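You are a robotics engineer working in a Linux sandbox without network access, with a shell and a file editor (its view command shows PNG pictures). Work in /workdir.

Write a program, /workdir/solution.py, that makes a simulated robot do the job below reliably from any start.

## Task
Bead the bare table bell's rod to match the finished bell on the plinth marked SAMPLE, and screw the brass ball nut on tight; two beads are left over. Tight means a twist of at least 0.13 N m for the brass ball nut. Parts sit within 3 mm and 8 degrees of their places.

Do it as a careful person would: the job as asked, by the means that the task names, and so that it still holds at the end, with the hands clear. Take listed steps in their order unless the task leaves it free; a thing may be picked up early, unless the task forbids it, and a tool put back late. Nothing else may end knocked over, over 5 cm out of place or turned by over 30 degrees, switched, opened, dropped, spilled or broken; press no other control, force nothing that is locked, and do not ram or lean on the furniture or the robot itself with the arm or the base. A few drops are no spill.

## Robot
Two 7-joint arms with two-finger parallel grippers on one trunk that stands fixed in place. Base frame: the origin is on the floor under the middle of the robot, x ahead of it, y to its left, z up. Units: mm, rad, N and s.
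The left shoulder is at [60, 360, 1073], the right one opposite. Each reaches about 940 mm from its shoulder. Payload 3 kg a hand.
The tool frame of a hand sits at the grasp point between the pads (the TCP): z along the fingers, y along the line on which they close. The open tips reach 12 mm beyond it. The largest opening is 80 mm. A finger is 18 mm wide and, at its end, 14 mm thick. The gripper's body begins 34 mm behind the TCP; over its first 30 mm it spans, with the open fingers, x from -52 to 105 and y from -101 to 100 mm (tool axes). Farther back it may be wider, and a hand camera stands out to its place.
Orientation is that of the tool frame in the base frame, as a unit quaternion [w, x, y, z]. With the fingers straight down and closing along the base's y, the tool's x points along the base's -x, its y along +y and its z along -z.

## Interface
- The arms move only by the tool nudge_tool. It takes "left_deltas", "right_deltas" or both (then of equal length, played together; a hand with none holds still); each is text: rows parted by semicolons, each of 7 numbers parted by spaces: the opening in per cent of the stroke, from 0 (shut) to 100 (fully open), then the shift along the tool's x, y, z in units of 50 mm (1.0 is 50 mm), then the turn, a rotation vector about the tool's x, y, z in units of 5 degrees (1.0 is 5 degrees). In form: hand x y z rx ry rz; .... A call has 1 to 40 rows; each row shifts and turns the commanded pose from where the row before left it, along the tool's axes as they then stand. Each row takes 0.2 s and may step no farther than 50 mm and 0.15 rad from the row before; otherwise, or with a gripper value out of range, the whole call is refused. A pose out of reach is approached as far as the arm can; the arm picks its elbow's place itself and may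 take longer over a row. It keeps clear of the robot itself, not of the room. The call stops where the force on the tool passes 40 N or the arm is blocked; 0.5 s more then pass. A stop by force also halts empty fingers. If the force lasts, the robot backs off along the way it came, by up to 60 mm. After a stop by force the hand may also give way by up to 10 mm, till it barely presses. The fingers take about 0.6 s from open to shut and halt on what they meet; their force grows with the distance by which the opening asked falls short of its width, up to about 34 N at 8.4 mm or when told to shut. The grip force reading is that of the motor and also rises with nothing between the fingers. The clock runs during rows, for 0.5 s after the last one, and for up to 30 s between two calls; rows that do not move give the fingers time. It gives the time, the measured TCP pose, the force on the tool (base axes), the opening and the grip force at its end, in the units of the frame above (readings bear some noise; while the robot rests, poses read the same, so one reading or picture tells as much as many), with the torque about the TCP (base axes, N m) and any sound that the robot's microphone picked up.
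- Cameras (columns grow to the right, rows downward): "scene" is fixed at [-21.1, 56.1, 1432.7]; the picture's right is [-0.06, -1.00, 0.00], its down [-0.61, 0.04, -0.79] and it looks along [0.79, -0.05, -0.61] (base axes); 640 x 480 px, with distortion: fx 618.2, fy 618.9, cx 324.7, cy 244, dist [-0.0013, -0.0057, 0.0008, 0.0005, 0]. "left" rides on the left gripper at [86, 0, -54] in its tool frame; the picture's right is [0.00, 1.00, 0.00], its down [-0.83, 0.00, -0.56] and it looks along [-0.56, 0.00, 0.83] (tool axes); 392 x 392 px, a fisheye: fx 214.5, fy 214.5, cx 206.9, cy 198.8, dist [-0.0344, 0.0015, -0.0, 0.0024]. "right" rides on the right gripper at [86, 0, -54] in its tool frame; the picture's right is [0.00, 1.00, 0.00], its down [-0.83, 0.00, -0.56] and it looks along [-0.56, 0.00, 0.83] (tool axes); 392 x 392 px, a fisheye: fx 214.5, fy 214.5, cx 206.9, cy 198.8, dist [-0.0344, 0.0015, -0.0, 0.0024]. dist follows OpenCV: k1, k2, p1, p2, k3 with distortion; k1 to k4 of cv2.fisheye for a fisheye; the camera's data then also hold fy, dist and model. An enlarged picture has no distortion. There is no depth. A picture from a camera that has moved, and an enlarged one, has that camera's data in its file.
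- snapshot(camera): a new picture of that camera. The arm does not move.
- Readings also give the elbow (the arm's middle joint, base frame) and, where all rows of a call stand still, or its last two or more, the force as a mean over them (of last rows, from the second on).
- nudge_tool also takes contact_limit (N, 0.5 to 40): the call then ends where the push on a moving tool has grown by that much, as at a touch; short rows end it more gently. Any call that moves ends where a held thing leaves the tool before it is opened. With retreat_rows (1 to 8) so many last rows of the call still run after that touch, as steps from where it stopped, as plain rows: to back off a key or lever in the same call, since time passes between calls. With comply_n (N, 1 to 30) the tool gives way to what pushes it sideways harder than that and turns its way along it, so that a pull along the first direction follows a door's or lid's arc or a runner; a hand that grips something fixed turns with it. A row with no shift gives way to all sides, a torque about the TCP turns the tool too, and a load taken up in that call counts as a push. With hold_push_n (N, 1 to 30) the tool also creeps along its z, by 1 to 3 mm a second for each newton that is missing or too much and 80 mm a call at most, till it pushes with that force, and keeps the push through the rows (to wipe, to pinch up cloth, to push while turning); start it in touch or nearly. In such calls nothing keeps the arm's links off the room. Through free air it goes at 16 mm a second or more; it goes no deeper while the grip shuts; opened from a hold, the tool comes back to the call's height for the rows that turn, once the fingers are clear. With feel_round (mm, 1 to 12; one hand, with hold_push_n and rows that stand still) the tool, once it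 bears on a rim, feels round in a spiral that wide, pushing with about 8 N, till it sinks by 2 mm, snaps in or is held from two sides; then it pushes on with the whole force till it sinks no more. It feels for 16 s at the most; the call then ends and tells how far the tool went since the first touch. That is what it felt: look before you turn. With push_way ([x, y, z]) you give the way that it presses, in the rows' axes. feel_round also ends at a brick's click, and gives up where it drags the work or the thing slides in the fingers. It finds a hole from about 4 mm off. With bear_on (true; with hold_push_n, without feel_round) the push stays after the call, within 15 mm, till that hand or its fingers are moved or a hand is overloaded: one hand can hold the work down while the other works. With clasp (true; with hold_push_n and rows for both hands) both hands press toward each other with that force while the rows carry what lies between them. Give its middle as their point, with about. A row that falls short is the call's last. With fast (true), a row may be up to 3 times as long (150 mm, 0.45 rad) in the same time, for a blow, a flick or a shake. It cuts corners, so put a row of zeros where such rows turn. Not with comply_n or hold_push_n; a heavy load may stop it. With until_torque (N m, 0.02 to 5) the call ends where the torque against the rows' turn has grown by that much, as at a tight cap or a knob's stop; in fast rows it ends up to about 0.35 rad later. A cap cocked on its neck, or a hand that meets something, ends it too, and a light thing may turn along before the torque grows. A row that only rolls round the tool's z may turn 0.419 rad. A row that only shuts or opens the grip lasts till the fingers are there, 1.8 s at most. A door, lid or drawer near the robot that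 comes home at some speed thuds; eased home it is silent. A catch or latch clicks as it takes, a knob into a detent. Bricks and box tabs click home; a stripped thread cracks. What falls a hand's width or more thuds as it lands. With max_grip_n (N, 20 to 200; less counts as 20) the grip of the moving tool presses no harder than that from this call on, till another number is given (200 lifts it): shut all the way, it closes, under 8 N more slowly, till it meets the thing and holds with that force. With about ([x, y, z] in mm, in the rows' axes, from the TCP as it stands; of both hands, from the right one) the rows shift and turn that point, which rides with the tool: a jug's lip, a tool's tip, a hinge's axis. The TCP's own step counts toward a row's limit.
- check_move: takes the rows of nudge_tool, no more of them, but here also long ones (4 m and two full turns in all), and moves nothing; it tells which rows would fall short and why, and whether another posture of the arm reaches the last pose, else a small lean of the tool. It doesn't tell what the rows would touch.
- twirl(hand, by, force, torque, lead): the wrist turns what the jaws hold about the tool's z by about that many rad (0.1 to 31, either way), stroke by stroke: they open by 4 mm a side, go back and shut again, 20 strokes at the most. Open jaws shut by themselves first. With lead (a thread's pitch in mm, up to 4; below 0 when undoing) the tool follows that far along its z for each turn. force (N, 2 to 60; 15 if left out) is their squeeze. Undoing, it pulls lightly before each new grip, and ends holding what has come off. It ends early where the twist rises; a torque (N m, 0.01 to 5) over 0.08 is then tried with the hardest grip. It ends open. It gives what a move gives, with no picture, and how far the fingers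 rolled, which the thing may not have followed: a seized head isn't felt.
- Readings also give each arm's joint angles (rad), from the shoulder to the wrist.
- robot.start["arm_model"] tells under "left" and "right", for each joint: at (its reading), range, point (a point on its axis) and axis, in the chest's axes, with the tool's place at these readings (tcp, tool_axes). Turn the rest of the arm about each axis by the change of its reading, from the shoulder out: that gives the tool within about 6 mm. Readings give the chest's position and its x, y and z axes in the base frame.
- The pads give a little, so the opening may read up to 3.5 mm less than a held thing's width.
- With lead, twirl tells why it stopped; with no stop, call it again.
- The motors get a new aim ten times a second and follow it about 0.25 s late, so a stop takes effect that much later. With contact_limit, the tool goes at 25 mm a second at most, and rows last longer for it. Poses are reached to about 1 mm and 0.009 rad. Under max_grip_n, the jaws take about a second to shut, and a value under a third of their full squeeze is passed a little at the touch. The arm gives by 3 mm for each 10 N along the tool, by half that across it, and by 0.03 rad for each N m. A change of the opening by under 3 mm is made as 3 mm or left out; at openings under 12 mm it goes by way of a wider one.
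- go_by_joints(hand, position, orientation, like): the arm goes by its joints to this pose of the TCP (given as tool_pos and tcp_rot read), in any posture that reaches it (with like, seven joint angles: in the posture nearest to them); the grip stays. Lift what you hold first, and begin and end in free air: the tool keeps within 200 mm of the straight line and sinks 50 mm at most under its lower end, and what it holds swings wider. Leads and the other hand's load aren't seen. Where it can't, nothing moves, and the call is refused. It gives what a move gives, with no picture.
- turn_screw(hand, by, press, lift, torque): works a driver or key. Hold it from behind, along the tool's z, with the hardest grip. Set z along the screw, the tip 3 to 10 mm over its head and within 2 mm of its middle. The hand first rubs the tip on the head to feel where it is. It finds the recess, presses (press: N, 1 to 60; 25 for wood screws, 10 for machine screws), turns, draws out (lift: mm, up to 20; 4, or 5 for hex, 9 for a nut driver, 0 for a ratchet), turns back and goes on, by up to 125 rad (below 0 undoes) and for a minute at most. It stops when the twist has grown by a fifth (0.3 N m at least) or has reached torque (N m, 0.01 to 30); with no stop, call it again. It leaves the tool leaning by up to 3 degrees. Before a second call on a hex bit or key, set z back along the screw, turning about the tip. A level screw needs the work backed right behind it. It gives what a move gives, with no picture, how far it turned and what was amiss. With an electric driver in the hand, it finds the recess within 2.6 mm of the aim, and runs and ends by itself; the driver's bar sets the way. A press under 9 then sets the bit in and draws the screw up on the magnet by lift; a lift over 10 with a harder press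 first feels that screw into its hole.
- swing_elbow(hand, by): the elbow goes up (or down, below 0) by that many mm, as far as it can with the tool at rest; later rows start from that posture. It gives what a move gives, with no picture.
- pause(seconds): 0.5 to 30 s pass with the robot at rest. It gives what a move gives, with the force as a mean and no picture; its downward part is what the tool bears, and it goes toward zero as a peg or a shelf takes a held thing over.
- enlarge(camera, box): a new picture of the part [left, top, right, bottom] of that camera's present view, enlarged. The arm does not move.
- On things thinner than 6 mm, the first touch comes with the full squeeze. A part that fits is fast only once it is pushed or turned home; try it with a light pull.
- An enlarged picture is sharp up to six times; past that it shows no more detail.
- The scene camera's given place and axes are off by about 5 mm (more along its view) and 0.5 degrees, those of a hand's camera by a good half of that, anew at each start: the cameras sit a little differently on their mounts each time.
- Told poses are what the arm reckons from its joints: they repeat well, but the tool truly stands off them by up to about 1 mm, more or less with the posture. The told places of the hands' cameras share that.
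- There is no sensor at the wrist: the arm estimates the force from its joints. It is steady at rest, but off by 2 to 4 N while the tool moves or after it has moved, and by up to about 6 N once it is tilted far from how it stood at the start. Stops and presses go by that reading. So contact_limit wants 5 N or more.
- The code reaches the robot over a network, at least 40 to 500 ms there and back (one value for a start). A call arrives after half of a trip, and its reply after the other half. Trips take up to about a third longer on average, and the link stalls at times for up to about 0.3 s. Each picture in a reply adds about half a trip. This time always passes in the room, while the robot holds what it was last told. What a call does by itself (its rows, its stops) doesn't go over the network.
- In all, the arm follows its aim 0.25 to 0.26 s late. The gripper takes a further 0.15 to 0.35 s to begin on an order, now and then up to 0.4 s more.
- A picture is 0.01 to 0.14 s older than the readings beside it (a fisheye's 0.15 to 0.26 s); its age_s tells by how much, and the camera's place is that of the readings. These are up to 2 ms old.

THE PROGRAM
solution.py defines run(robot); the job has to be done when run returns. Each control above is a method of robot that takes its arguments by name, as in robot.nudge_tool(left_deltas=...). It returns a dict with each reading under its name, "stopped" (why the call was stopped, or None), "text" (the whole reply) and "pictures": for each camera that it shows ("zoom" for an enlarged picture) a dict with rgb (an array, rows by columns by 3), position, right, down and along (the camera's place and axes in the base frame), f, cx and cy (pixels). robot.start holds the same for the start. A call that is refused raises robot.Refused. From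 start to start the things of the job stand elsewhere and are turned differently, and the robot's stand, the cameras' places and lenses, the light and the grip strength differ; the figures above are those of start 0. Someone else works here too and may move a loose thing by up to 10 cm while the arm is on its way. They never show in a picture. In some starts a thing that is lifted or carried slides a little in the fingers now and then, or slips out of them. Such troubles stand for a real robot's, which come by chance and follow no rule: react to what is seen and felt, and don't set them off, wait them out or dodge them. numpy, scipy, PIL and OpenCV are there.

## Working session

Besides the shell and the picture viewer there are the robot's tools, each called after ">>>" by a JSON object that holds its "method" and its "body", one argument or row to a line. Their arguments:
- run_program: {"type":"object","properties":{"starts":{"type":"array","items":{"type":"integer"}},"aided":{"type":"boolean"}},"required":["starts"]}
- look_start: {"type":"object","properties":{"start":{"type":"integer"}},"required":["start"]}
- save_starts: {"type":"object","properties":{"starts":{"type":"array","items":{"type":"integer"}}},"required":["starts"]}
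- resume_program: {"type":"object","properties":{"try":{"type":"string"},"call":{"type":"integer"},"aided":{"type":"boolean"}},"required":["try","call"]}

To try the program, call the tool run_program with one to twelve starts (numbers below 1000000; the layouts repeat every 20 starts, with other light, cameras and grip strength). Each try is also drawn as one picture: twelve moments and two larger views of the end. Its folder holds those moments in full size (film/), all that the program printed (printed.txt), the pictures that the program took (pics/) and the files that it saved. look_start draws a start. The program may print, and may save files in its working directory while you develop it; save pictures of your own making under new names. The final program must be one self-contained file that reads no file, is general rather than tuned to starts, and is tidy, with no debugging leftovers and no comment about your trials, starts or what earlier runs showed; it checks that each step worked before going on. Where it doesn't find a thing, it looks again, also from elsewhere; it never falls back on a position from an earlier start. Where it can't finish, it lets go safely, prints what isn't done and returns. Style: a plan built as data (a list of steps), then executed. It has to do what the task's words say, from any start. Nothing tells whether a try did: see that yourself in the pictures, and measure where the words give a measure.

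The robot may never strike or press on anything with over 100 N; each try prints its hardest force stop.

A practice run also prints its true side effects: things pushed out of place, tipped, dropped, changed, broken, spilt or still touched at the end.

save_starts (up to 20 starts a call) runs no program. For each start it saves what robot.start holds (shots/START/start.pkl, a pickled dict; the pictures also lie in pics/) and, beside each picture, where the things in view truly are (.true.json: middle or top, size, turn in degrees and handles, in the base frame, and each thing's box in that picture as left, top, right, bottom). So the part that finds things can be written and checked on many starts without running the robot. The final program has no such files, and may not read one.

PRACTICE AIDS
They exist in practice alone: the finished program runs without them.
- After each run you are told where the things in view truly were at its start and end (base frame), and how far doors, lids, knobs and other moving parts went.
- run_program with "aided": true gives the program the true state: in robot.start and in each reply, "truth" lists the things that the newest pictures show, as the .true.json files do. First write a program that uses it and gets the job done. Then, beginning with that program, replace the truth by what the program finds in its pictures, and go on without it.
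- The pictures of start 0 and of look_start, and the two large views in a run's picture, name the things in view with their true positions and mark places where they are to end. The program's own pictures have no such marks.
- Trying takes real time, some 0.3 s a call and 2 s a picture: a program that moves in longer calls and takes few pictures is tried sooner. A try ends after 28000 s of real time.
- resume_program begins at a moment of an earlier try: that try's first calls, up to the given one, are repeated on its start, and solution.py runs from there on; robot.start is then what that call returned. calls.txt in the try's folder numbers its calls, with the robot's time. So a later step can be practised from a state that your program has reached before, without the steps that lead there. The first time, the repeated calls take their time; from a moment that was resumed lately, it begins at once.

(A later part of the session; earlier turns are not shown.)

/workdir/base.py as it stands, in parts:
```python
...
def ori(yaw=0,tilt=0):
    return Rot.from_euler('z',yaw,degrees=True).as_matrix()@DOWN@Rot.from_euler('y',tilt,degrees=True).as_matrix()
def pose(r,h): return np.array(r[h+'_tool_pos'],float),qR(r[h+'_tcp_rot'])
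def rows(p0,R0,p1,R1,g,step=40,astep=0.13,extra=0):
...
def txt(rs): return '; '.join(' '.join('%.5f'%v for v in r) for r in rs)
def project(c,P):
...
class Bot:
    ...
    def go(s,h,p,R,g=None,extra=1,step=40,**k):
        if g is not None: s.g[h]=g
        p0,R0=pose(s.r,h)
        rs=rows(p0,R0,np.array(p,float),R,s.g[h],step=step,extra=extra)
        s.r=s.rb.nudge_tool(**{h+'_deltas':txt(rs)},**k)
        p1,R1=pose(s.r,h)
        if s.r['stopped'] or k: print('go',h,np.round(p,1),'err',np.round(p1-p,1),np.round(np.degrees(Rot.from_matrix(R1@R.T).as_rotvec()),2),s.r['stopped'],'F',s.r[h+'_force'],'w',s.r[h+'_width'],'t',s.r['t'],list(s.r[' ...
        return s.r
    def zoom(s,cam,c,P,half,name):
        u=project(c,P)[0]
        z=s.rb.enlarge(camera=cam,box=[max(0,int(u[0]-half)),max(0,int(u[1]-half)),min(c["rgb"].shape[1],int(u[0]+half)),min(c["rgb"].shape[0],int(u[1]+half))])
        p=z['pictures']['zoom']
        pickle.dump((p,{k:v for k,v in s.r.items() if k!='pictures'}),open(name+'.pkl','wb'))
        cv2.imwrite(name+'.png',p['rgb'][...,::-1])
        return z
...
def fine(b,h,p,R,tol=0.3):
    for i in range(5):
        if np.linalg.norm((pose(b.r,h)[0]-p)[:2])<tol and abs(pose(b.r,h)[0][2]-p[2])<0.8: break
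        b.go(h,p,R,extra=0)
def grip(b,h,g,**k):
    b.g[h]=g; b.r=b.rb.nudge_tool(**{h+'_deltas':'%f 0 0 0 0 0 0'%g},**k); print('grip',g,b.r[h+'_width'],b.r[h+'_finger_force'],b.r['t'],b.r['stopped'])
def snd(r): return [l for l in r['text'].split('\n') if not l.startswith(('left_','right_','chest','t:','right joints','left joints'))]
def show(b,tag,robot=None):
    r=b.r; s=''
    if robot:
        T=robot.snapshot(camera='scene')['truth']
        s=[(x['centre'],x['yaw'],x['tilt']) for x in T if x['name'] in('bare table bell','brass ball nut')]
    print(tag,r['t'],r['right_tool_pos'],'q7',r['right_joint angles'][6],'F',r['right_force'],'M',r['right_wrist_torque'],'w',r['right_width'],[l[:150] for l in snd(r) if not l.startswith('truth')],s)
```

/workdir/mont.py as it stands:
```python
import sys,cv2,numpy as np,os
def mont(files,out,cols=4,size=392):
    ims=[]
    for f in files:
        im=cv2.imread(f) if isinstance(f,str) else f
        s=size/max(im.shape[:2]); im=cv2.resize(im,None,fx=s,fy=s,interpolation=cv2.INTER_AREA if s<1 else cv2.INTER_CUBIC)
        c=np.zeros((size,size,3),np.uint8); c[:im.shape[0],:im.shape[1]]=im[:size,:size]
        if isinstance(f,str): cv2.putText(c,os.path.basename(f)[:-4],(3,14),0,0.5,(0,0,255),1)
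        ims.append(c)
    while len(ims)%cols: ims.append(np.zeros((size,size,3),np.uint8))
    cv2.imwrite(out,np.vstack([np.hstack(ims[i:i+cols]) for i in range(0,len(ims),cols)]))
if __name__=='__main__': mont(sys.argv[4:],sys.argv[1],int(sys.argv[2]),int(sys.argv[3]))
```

View /workdir/v/a.png

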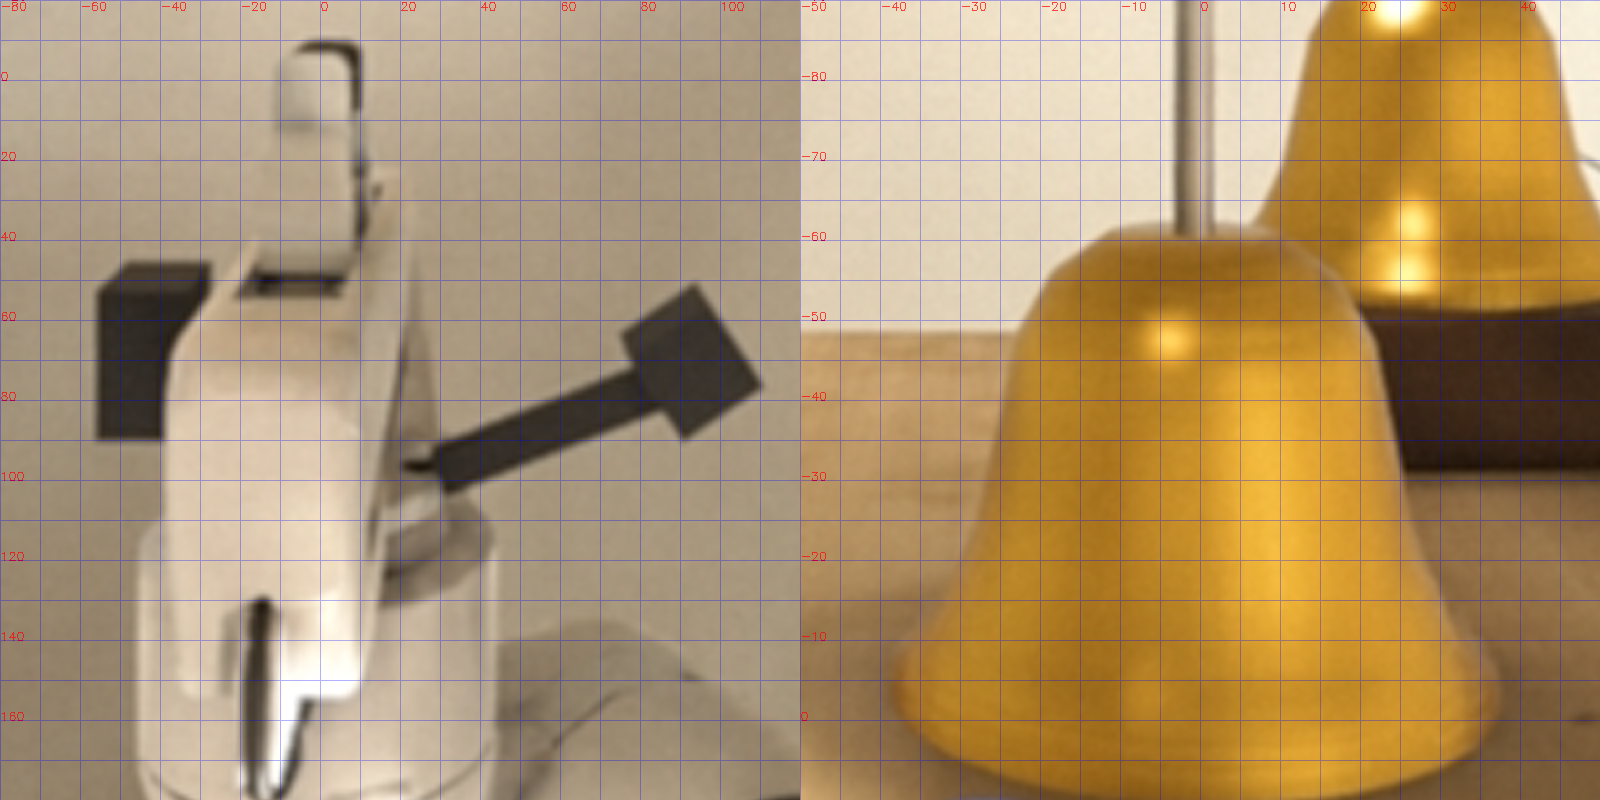

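```bash
cd /workdir; cat base.py > solution.py; cat >> solution.py <<'E'
def run(robot):
    b=Bot(robot); b.r=robot.pause(seconds=0.5)
    def nud(s,**k): b.r=robot.nudge_tool(right_deltas=s,**k)
    def rel():
        T={x['name']:x for x in robot.snapshot(camera='scene')['truth']}
        B,N=T['bare table bell'],T['brass ball nut']
        return int(B['yaw']),int((N['yaw']-B['yaw'])%360)
    home=np.array([513.6,-173.8,917.5]); b.g['right']=38
    for h in [-4,-2,-1,0,1,2,3,4,5,6]:
        nud('38 0 0 0 0 0 0')
        fine(b,'right',np.array([*home[:2],924+h]),pose(b.r,'right')[1])
        z=b.r['right_tool_pos'][2]
        nud('0 0 0 0 0 0 0'); print(h,z,b.r['right_tool_pos'],b.r['right_width'],b.r['right_force'],b.r['right_finger_force'])
    for N,h in [(20,3),(25,3),(30,3),(30,4)]:
        nud('38 0 0 0 0 0 0')
        fine(b,'right',np.array([*home[:2],924+h]),pose(b.r,'right')[1])
        nud('0 0 0 0 0 0 0')
        nud(';'.join(['0 0 0 0 0 0 0']*5),hold_push_n=N)
        M=[];F=[];Z=[];A=[];W=[]
        for i in range(14):
            nud('0 0 0 0 0 0 1.6',hold_push_n=N)
            M.append(b.r['right_wrist_torque'][2]);F.append(b.r['right_force'][2]);Z.append(b.r['right_tool_pos'][2]);W.append(b.r['right_width'])
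            if i in (1,3,5,8,13): A.append(rel())
            if b.r['stopped'] or [l for l in snd(b.r) if not l.startswith('truth')]: print([l for l in snd(b.r) if not l.startswith('truth')])
        print(N,h,'M',M,'mean %.3f'%np.mean(M[4:]),'F %.1f'%np.mean(F),'Z',Z[0],Z[-1],'W',W[0],W[-1],A)
        nud('0 0 0 %f 0 0 0'%(-N*0.3/50)); print(b.r['right_tool_pos'],b.r['right_force'])
        nud('38 0 0 0 0 0 0')
        n=int((b.r['right_joint angles'][6]+3.55)/0.4)
        nud(';'.join(['38 0 0 0 0 0 -4.6']*n))
E
```

```text
(no output)
```

>>> {"method": "resume_program", "body": {
  "try": "011_start6",
  "call": 320,
  "aided": true
}}

```text
start 6: the program ran to its end; ended at 531 s after 175 calls; force stops 1, the hardest at 53 N; side effects: none; picture: runs/014_start6/film.png
truly, at the start (base frame, mm): bare table bell middle [513.0, -175.0, 835.0], turned -169.0 degrees; brass collar middle [474.0, -97.0, 765.0], turned 70.0 degrees; large red bead middle [633.0, 150.0, 771.0], turned -148.0 degrees; white disc bead middle [493.0, 113.0, 765.0], turned 111.0 degrees; teal faceted bead middle [687.0, 12.0, 770.0], turned -98.0 degrees; white disc bead middle [564.0, -101.0, 765.0], turned -116.0 degrees; small yellow bead middle [473.0, -15.0, 767.0], turned -61.0 degrees; brass ball nut middle [655.0, -178.0, 770.0], turned -91.0 degrees; finished sample bell middle [562.0, -300.0, 868.0], turned -98.0 degrees; purple faceted bead middle [575.0, 49.0, 778.0], turned -90.0 degrees; sample plinth middle [562.0, -300.0, 773.0], turned -98.0 degrees; green bead board middle [575.0, -5.0, 764.0], turned -90.0 degrees; small blue bead middle [521.0, -59.0, 775.0], turned -90.0 degrees; trinket dish middle [755.0, -195.0, 772.0], turned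 -90.0 degrees; kitchen scale tare button middle [744.0, 25.0, 779.0], slid to -0.0 (shut 0.0, open 2.0)
truly, at the end (base frame, mm): bare table bell middle [518.0, -170.0, 835.0], turned 175.0 degrees; brass collar middle [517.0, -171.0, 821.0], turned -36.0 degrees; large red bead middle [517.0, -170.0, 892.0], turned -162.0 degrees; white disc bead middle [517.0, -171.0, 831.0], turned 114.0 degrees; teal faceted bead middle [518.0, -170.0, 846.0], turned -115.0 degrees; white disc bead middle [518.0, -170.0, 861.0], turned 123.0 degrees; small yellow bead middle [518.0, -170.0, 873.0], turned -93.0 degrees; brass ball nut middle [518.0, -170.0, 913.0], turned -163.0 degrees; finished sample bell middle [562.0, -300.0, 868.0], turned -98.0 degrees; small blue bead middle [521.0, -59.0, 775.0], turned -90.0 degrees; sample plinth middle [562.0, -300.0, 773.0], turned -98.0 degrees; green bead board middle [575.0, -5.0, 764.0], turned -90.0 degrees; purple faceted bead middle [575.0, 49.0, 778.0], turned -90.0 degrees; trinket dish middle [755.0, -195.0, 772.0], turned -90.0 degrees; trinket dish middle [755.0, -75.0, 772.0], turned -90.0 degrees; kitchen scale tare button middle [744.0, 25.0, 779.0], slid to -0.0 (shut 0.0, open 2.0)
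truly, parts that move: kitchen scale tare button slides from 0 (shut) to 2 (open) mm: -0 at the start, -0 to -0 on the way, -0 at the end
-4 920.9 [513.4, -174.5, 920.8] 20.5 [1.1, 0.2, 0.6] 32.0
-2 921.9 [513.2, -173.5, 921.9] 20.5 [0.1, 0.2, -0.4] 32.8
-1 922.9 [513.9, -173.8, 922.9] 20.5 [-0.5, 0.7, -1.2] 32.7
0 923.8 [513.7, -173.6, 923.8] 20.1 [0.1, 0.9, -0.9] 33.0
1 925.3 [513.8, -173.7, 925.2] 20.1 [0.4, 0.7, -0.6] 32.9
2 925.2 [513.8, -173.7, 925.2] 20.1 [0.5, 0.7, -0.7] 32.8
3 927.2 [514.6, -172.6, 934.8] 0.0 [0.0, 0.8, -0.2] 24.2
4 928.0 [514.3, -172.7, 934.6] 0.0 [-3.2, 1.9, 14.0] 25.3
5 928.7 [514.4, -172.7, 934.6] 0.0 [-3.0, 0.4, 12.0] 25.5
6 929.9 [513.2, -173.1, 934.7] 0.0 [-1.9, 1.5, 10.5] 25.4
20 3 M [-0.01, -0.11, -0.05, 0.0, 0.02, -0.1, -0.04, -0.01, -0.13, -0.08, 0.07, -0.09, 0.05, 0.04] mean -0.027 F 20.0 Z 934.3 934.6 W 0.0 0.0 [(179, 58), (179, 58), (179, 58), (179, 58), (179, 48)]
[515.7, -174.4, 934.6] [2.2, 1.7, 9.2]
25 3 M [-0.08, 0.02, 0.0, 0.11, 0.01, 0.05, -0.01, 0.03, 0.04, -0.01, 0.01, 0.02, 0.01, 0.0] mean 0.015 F 25.1 Z 934.5 934.5 W 0.0 0.0 [(179, 45), (179, 44), (179, 42), (179, 38), (179, 31)]
[515.9, -174.4, 934.7] [4.0, -1.4, 11.2]
30 3 M [0.01, 0.05, 0.05, -0.06, 0.04, 0.03, 0.03, -0.01, 0.15, 0.15, 0.19, 0.1, 0.02, 0.04] mean 0.074 F 29.7 Z 934.8 934.8 W 0.0 0.0 [(-180, 31), (-180, 30), (-180, 29), (180, 25), (175, 22)]
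[517.2, -172.6, 934.7] [-0.1, 0.2, 11.7]
go right [ 513.6 -173.8  928. ] err [2.5 1.  6.9] [-0.5  -0.84 -0.01] stopped in row 1 (right hand): the force on the tool passed its limit at 53 N (the readings are from after the stop); the commanded pose is now the measured one F [0.9, -0.6, -0.1] w 30.1 t 508.7 []
['stops so far: 1, the hardest at 53 N']
['stops so far: 1, the hardest at 53 N']
['stops so far: 1, the hardest at 53 N']
['stops so far: 1, the hardest at 53 N']
['stops so far: 1, the hardest at 53 N']
['stops so far: 1, the hardest at 53 N']
['stops so far: 1, the hardest at 53 N']
['stops so far: 1, the hardest at 53 N']
['stops so far: 1, the hardest at 53 N']
['stops so far: 1, the hardest at 53 N']
['stops so far: 1, the hardest at 53 N']
['stops so far: 1, the hardest at 53 N']
['stops so far: 1, the hardest at 53 N']
['stops so far: 1, the hardest at 53 N']
30 4 M [-0.02, -0.1, 0.03, 0.06, 0.03, 0.09, 0.05, -0.06, 0.04, 0.01, -0.06, -0.05, 0.0, -0.04] mean 0.001 F 29.5 Z 934.1 934.2 W 0.0 0.0 [(175, 22), (175, 22), (175, 22), (175, 22), (175, 22)]
[516.3, -172.1, 934.4] [4.2, 3.3, 13.1]
```

```bash
cd /workdir; cat base.py > solution.py; cat >> solution.py <<'E'
def run(robot):
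    b=Bot(robot); b.r=robot.pause(seconds=0.5)
    def nud(s,**k): b.r=robot.nudge_tool(right_deltas=s,**k)
    nud('38 0 0 0 0 0 0'); b.g['right']=38
    nud('38 0 0 -0.8 0 0 0;38 0 0 -0.8 0 0 0')
    B=np.array([513.6,-173.5,760])
    p0,R0=pose(b.r,'left')
    for head in [-130,-110,-90,-70,-50,-30,-10,10,30]:
        R=ori(head+180,78); d=np.array([np.cos(np.radians(head)),np.sin(np.radians(head)),0])
        p1=B-d*90+[0,0,200]; p2=B-d*90+[0,0,70]; p3=B-d*3+[0,0,47]
        rs=rows(p0,R0,p1,R,100,step=200,astep=0.5)+rows(p1,R,p2,R,100,step=200)+rows(p2,R,p3,R,100,step=200)
        print(head,len(rs),robot.check_move(left_deltas=txt(rs))['text'])
    head=-75
    R=ori(head+180,78); d=np.array([np.cos(np.radians(head)),np.sin(np.radians(head)),0])
    for p,k in [(B-d*120+[0,0,220],{}),(B-d*60+[0,0,75],dict(contact_limit=8)),(B-d*3+[0,0,47],dict(contact_limit=8))]:
        b.go('left',p,R,**k); print(b.r['left_tool_pos'],b.r['left_joint angles'],b.r['left_elbow'])
    grip(b,'left',0); print(b.r['left_tool_pos'],b.r['left_force'])
    robot.snapshot(camera='left')
    c=robot.snapshot(camera='scene')['pictures']['scene']
    n=6
    nud(';'.join(['38 0 0 0 0 0 4.6']*n))
    p,Rr=pose(b.r,'right')
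    for yaw in [-75+180,-75+150,-75+210,-75+90]:
        rs=rows(p,Rr,p,ori(yaw,0),38,astep=1)+rows(p,ori(yaw,0),B+[0,0,157],ori(yaw,0),38,step=100)
        print(yaw,robot.check_move(right_deltas=txt(rs))['text'])
    b.go('right',p,ori(105,0)); b.go('right',B+[0,0,157],ori(105,0),contact_limit=8); fine(b,'right',B+[0,0,157],ori(105,0))
    nud('0 0 0 0 0 0 0'); show(b,'shut',robot)
    c=robot.snapshot(camera='right')['pictures']['right']; b.zoom('right',c,B+[0,0,120],90,'r')
    c=robot.snapshot(camera='scene')['pictures']['scene']; b.zoom('scene',c,B+[0,0,120],90,'s')
E
```

```text
(no output)
```

>>> {"method": "resume_program", "body": {
  "try": "011_start6",
  "call": 320,
  "aided": true
}}

```text
start 6: the program ran to its end; ended at 410 s after 35 calls; force stops 0; side effects: bell is still touched; bell finial is still touched; picture: runs/015_start6/film.png
truly, at the start (base frame, mm): bare table bell middle [513.0, -175.0, 835.0], turned -169.0 degrees; brass collar middle [474.0, -97.0, 765.0], turned 70.0 degrees; large red bead middle [633.0, 150.0, 771.0], turned -148.0 degrees; white disc bead middle [493.0, 113.0, 765.0], turned 111.0 degrees; teal faceted bead middle [687.0, 12.0, 770.0], turned -98.0 degrees; white disc bead middle [564.0, -101.0, 765.0], turned -116.0 degrees; small yellow bead middle [473.0, -15.0, 767.0], turned -61.0 degrees; brass ball nut middle [655.0, -178.0, 770.0], turned -91.0 degrees; finished sample bell middle [562.0, -300.0, 868.0], turned -98.0 degrees; purple faceted bead middle [575.0, 49.0, 778.0], turned -90.0 degrees; sample plinth middle [562.0, -300.0, 773.0], turned -98.0 degrees; green bead board middle [575.0, -5.0, 764.0], turned -90.0 degrees; small blue bead middle [521.0, -59.0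, 775.0], turned -90.0 degrees; trinket dish middle [755.0, -195.0, 772.0], turned -90.0 degrees; kitchen scale tare button middle [744.0, 25.0, 779.0], slid to -0.0 (shut 0.0, open 2.0)
truly, at the end (base frame, mm): bare table bell middle [513.0, -172.0, 835.0], turned -179.0 degrees; brass collar middle [513.0, -172.0, 821.0], turned -30.0 degrees; large red bead middle [513.0, -172.0, 892.0], turned -156.0 degrees; white disc bead middle [513.0, -172.0, 831.0], turned 119.0 degrees; teal faceted bead middle [513.0, -172.0, 846.0], turned -109.0 degrees; white disc bead middle [513.0, -172.0, 861.0], turned 129.0 degrees; small yellow bead middle [513.0, -172.0, 873.0], turned -87.0 degrees; brass ball nut middle [513.0, -172.0, 913.0], turned -120.0 degrees; sample plinth middle [562.0, -300.0, 773.0], turned -98.0 degrees; finished sample bell middle [562.0, -300.0, 868.0], turned -98.0 degrees; green bead board middle [575.0, -5.0, 764.0], turned -90.0 degrees; purple faceted bead middle [575.0, 49.0, 778.0], turned -90.0 degrees; trinket dish middle [755.0, -195.0, 772.0], turned -90.0 degrees; trinket dish middle [755.0, -75.0, 772.0], turned -90.0 degrees; kitchen scale tare button middle [744.0, 25.0, 779.0], slid to -0.0 (shut 0.0, open 2.0); gift tag middle [780.0, -312.0, 760.0], turned 0.0 degrees
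truly, parts that move: kitchen scale tare button slides from 0 (shut) to 2 (open) mm: -0 at the start, -0 to -0 on the way, -0 at the end
-130 6 every row is in reach
-110 6 every row is in reach
-90 6 every row is in reach
-70 7 every row is in reach
-50 7 left hand would fall short: row 5, 6, 7 (row 5: joint 5 at its end (1 is at the shoulder); short by 41.0 mm and 0.175 rad; another posture of the arm reaches the last pose)
-30 8 left hand would fall short: row 6, 7, 8 (row 6: the arm would meet the robot's body; short by 99.0 mm and 0.454 rad; another posture of the arm reaches the last pose)
-10 9 left hand would fall short: row 6, 7, 8, 9 (row 6: the arm would meet the robot's body; short by 55.0 mm and 0.262 rad; another posture of the arm reaches the last pose)
10 9 every row is in reach
30 8 left hand would fall short: row 3, 4, 5, 6, 7, 8 (row 3: the arm would meet the other arm; short by 18.0 mm and 0.07 rad; another posture of the arm reaches the last pose)
[483.0, -57.3, 979.8] [0.461, 0.171, 0.173, 2.372, 2.257, 0.904, 0.447] [173.1, 288.0, 1371.1]
go left [ 498.1 -115.5  835. ] err [ 0.7 -0.6 -0.1] [ 0.2  -0.3   0.21] None F [0.7, 0.0, 2.6] w 80.0 t 391.2 []
[498.8, -116.1, 834.9] [0.536, 0.63, 0.155, 2.108, 2.398, 0.986, 0.201] [270.0, 219.9, 1280.0]
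go left [ 512.8 -170.6  807. ] err [-0.9  0.2  0.6] [0.02 0.14 0.15] None F [-0.6, 1.6, 0.9] w 80.0 t 394.6 []
[511.9, -170.4, 807.6] [0.59, 0.785, 0.175, 1.901, 2.431, 0.916, 0.206] [286.1, 192.2, 1238.9]
grip 0 45.3 33.1 396.3 None
[512.1, -170.5, 807.5] [-0.8, -0.1, 1.1]
105 every row is in reach
75 every row is in reach
135 every row is in reach
15 every row is in reach
go right [ 513.6 -173.5  917. ] err [-0.1 -0.6 -0.2] [-0.09  0.07 -0.05] None F [1.0, 0.0, 0.2] w 30.4 t 404.5 []
shut 409.1 [513.5, -173.5, 916.5] q7 -1.405 F [-0.2, 1.4, -0.9] M [-0.14, -0.02, 0.0] w 20.5 [] [([513.0, -172.0, 835.0], -179.0, 0), ([513.0, -172.0, 913.0], -120.0, 0)]
```

```bash
cd /workdir; ls runs/015_start6/pics | tail; tail -3 runs/015_start6/calls.txt; python3 mont.py v/a.png 3 520 runs/015_start6/[rs].png $(ls runs/015_start6/pics/*left.png | tail -1)
```

```text
400_scene.json
400_scene.png
401_right.json
401_right.png
402_zoom.json
402_zoom.png
403_scene.json
403_scene.png
404_zoom.json
404_zoom.png
353 409.6 s enlarge
354 409.8 s snapshot
355 409.9 s enlarge
```

View /workdir/v/a.png

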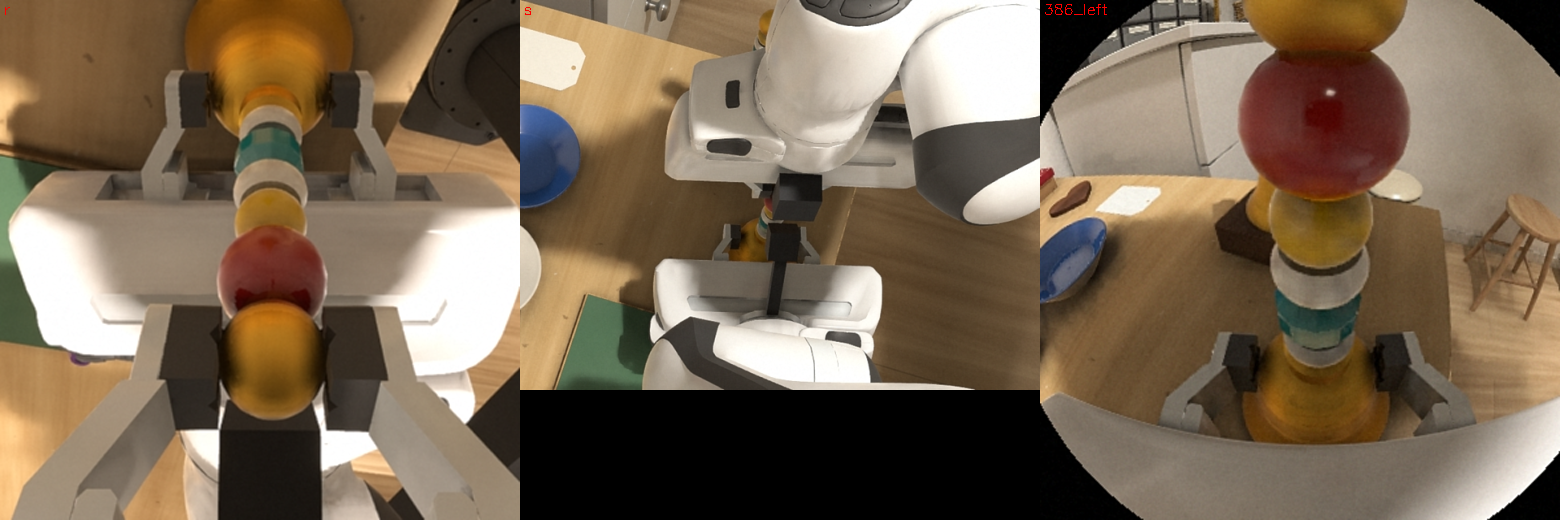

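```bash
cd /workdir; cat base.py > solution.py; cat >> solution.py <<'E'
def run(robot):
    b=Bot(robot); b.r=robot.pause(seconds=0.5)
    def nud(s,**k): b.r=robot.nudge_tool(right_deltas=s,**k)
    def rel():
        T={x['name']:x for x in robot.snapshot(camera='right')['truth']}
        B,N=T['bare table bell'],T['brass ball nut']
        return int(B['yaw']),int((N['yaw']-B['yaw'])%360)
    home=np.array([513.6,-173.3,916]); b.g['right']=36
    for s in range(3):
        nud('36 0 0 0 0 0 0'); b.g['right']=36
        b.go('right',home,ori(105+32,0)); fine(b,'right',home,ori(105+32,0))
        nud('0 0 0 0 0 0 0'); show(b,'shut')
        out=[]
        for i in range(8):
            nud('0 0 0 0 0 0 1.6'); out.append((b.r['right_wrist_torque'][2],rel()[1],[l[:80] for l in snd(b.r) if not l.startswith('truth')]))
        print(out,rel()); show(b,'end')
    nud('36 0 0 0 0 0 0'); show(b,'open'); print(rel())
    b.go('right',home,ori(105+32,0))
    b.r=robot.twirl(hand='right',by=1.0,force=60,torque=0.3); show(b,'twirl'); print(rel())
    b.r=robot.twirl(hand='right',by=0.5,force=60,torque=0.15); show(b,'twirl'); print(rel())
E
```

```text
(no output)
```

>>> {"method": "resume_program", "body": {
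  "try": "015_start6",
  "call": 355,
  "aided": true
}}

```text
start 6: the program ran to its end; ended at 476 s after 68 calls; force stops 0; side effects: bell is still touched; picture: runs/016_start6/film.png
truly, at the start (base frame, mm): bare table bell middle [513.0, -175.0, 835.0], turned -169.0 degrees; brass collar middle [474.0, -97.0, 765.0], turned 70.0 degrees; large red bead middle [633.0, 150.0, 771.0], turned -148.0 degrees; white disc bead middle [493.0, 113.0, 765.0], turned 111.0 degrees; teal faceted bead middle [687.0, 12.0, 770.0], turned -98.0 degrees; white disc bead middle [564.0, -101.0, 765.0], turned -116.0 degrees; small yellow bead middle [473.0, -15.0, 767.0], turned -61.0 degrees; brass ball nut middle [655.0, -178.0, 770.0], turned -91.0 degrees; finished sample bell middle [562.0, -300.0, 868.0], turned -98.0 degrees; purple faceted bead middle [575.0, 49.0, 778.0], turned -90.0 degrees; sample plinth middle [562.0, -300.0, 773.0], turned -98.0 degrees; green bead board middle [575.0, -5.0, 764.0], turned -90.0 degrees; small blue bead middle [521.0, -59.0, 775.0], turned -90.0 degrees; trinket dish middle [755.0, -195.0, 772.0], turned -90.0 degrees; kitchen scale tare button middle [744.0, 25.0, 779.0], slid to -0.0 (shut 0.0, open 2.0)
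truly, at the end (base frame, mm): bare table bell middle [513.0, -172.0, 835.0], turned 179.0 degrees; brass collar middle [513.0, -172.0, 821.0], turned -32.0 degrees; large red bead middle [513.0, -172.0, 892.0], turned -158.0 degrees; white disc bead middle [513.0, -172.0, 831.0], turned 118.0 degrees; teal faceted bead middle [513.0, -172.0, 846.0], turned -110.0 degrees; white disc bead middle [513.0, -172.0, 861.0], turned 127.0 degrees; small yellow bead middle [513.0, -172.0, 873.0], turned -89.0 degrees; brass ball nut middle [513.0, -172.0, 913.0], turned -172.0 degrees; small blue bead middle [521.0, -59.0, 775.0], turned -90.0 degrees; sample plinth middle [562.0, -300.0, 773.0], turned -98.0 degrees; finished sample bell middle [562.0, -300.0, 868.0], turned -98.0 degrees; green bead board middle [575.0, -5.0, 764.0], turned -90.0 degrees; purple faceted bead middle [575.0, 49.0, 778.0], turned -90.0 degrees; trinket dish middle [755.0, -195.0, 772.0], turned -90.0 degrees; trinket dish middle [755.0, -75.0, 772.0], turned -90.0 degrees; kitchen scale tare button middle [744.0, 25.0, 779.0], slid to -0.0 (shut 0.0, open 2.0)
truly, parts that move: kitchen scale tare button slides from 0 (shut) to 2 (open) mm: -0 at the start, -0 to -0 on the way, -0 at the end
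shut 415.8 [513.5, -173.2, 916.7] q7 -1.958 F [2.4, 1.1, -0.6] M [-0.14, 0.16, 0.04] w 20.5 [] 
[(-0.05, 51, []), (0.09, 43, []), (0.06, 37, []), (0.17, 30, []), (0.17, 24, []), (0.31, 17, []), (0.27, 12, []), (0.24, 12, [])] (180, 12)
end 423.8 [513.3, -173.1, 916.4] q7 -0.86 F [-1.4, -2.6, 0.9] M [0.15, 0.12, 0.24] w 20.8 [] 
shut 429.3 [513.7, -173.2, 915.2] q7 -1.957 F [0.7, -0.2, 0.1] M [0.13, -0.09, -0.01] w 20.8 [] 
[(0.11, 11, []), (0.09, 11, []), (0.16, 11, []), (0.25, 11, []), (0.22, 11, []), (0.09, 11, []), (0.23, 11, []), (0.11, 10, [])] (180, 10)
end 437.4 [513.4, -173.8, 915.0] q7 -0.852 F [-2.0, 1.0, -0.5] M [-0.06, -0.07, 0.11] w 20.8 [] 
shut 442.9 [513.7, -173.3, 916.1] q7 -1.967 F [-0.4, -0.2, 0.1] M [-0.19, -0.05, -0.03] w 20.8 [] 
[(0.12, 11, []), (-0.01, 10, []), (0.17, 10, []), (0.11, 10, []), (0.11, 10, []), (0.2, 9, []), (0.21, 9, []), (0.26, 9, [])] (179, 9)
end 451.1 [513.5, -172.8, 915.5] q7 -0.853 F [-2.9, -1.2, -0.1] M [0.03, -0.02, 0.26] w 20.8 [] 
open 452.7 [513.8, -172.8, 915.7] q7 -0.855 F [-0.7, -0.8, 0.0] M [0.03, -0.06, 0.03] w 28.8 [] 
(180, 8)
twirl 463.2 [513.3, -173.2, 915.8] q7 -0.963 F [0.6, -0.6, -0.5] M [-0.03, 0.14, 0.06] w 32.5 ['fingers rolled: 0.995', 'strokes: 1'] 
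(179, 9)
twirl 475.7 [512.9, -173.0, 916.1] q7 -0.958 F [1.4, 0.2, -1.4] M [-0.05, -0.03, 0.05] w 32.5 ['fingers rolled: 0.0', 'strokes: 2', 'stopped: the twist at the wrist rose to the torque asked for'] 
(179, 9)
```

```bash
cd /workdir
cat base.py > solution.py; cat >> solution.py <<'E'
def run(robot):
    b=Bot(robot); D=[]
    def keep(tag,h,z,**k):
        p=dict(z['pictures']['zoom' if 'zoom' in z['pictures'] else h]); p['rgb']=cv2.imencode('.png',p['rgb'])[1]
        D.append(dict(tag=tag,hand=h,pic=p,pose=(b.r[h+'_tool_pos'],b.r[h+'_tcp_rot']),truth=z.get('truth'),**k))
    def cam(h):
        p,R=pose(b.r,h); c=dict(robot.start['pictures'][h])
        c.update(position=p+R@[86,0,-54],right=R@[0,1,0],down=R@[-.827,0,-.562],along=R@[-.562,0,.827]); return c
    def zoom(tag,h,P,half,**k):
        u=np.clip(project(cam(h),P)[0],half,392-half)
        z=robot.enlarge(camera=h,box=[int(u[0]-half),int(u[1]-half),int(u[0]+half),int(u[1]+half)]); keep(tag,h,z,**k); return z
    b.go('left',[500,190,1080],ori(0,15)); b.go('right',[500,-170,1080],ori(0,15))
    T={}
    for h in ['right','left']:
        for x in (55,195):
            for y in (35,165):
                z=robot.enlarge(camera=h,box=[x,y,x+160,y+160]); keep('survey',h,z)
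        s=robot.snapshot(camera=h); keep('full',h,s)
        for t in s['truth']: T[(t['name'],tuple(t['centre']))]=t
    T=list(T.values())
    b.go('left',[400,450,1080],ori(0,0),g=0); print('grip',b.r['left_finger_force'])
    b.go('right',[500,-170,1000],ori(0,0),g=0); print('grip',b.r['right_finger_force'])
    zoom('shut','right',pose(b.r,'right')[0],45)
    b.g={'left':100,'right':100}
    S=np.array([t for t in T if t['name']=='finished sample bell'][0]['centre']); B=np.array([t for t in T if t['name']=='bare table bell'][0]['centre'])
    for yaw in (-20,60):
        b.go('right',[B[0],B[1],985],ori(yaw,0)); b.go('right',[B[0],B[1],940],ori(yaw,0))
        zoom('tip','right',[B[0],B[1],900],40); b.go('right',[B[0],B[1],985],ori(yaw,0)); zoom('bell','right',[B[0],B[1],840],70)
    for yaw in (-20,40):
        R=ori(yaw,0); b.go('right',np.array([S[0],S[1],985])+R@[90,0,0],R); zoom('sample','right',[S[0],S[1],880],70)
    items=[t for t in T if any(w in t['name'] for w in('disc bead','faceted','small','large red','collar','ball nut'))]
    items.sort(key=lambda t:t['centre'][1])
    h='right'
    for t in items:
        P=np.array(t['centre'])
        if np.hypot(P[0]-60,P[1]+360)>780 and h=='right' and P[1]>0:
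            b.go('right',[400,-350,1050],ori(0,0)); h='left'
        if 'purple' in t['name'] or 'blue' in t['name']: yaws=(0,)
        else: yaws=(-30,60) if h=='right' else (30,-60)
        for yaw in yaws:
            b.go(h,[P[0],P[1],975],ori(yaw,0)); zoom('look',h,P,42,name=t['name'],at=P)
    pickle.dump(D,open('data.pkl','wb'))
E
```

```text
(no output)
```

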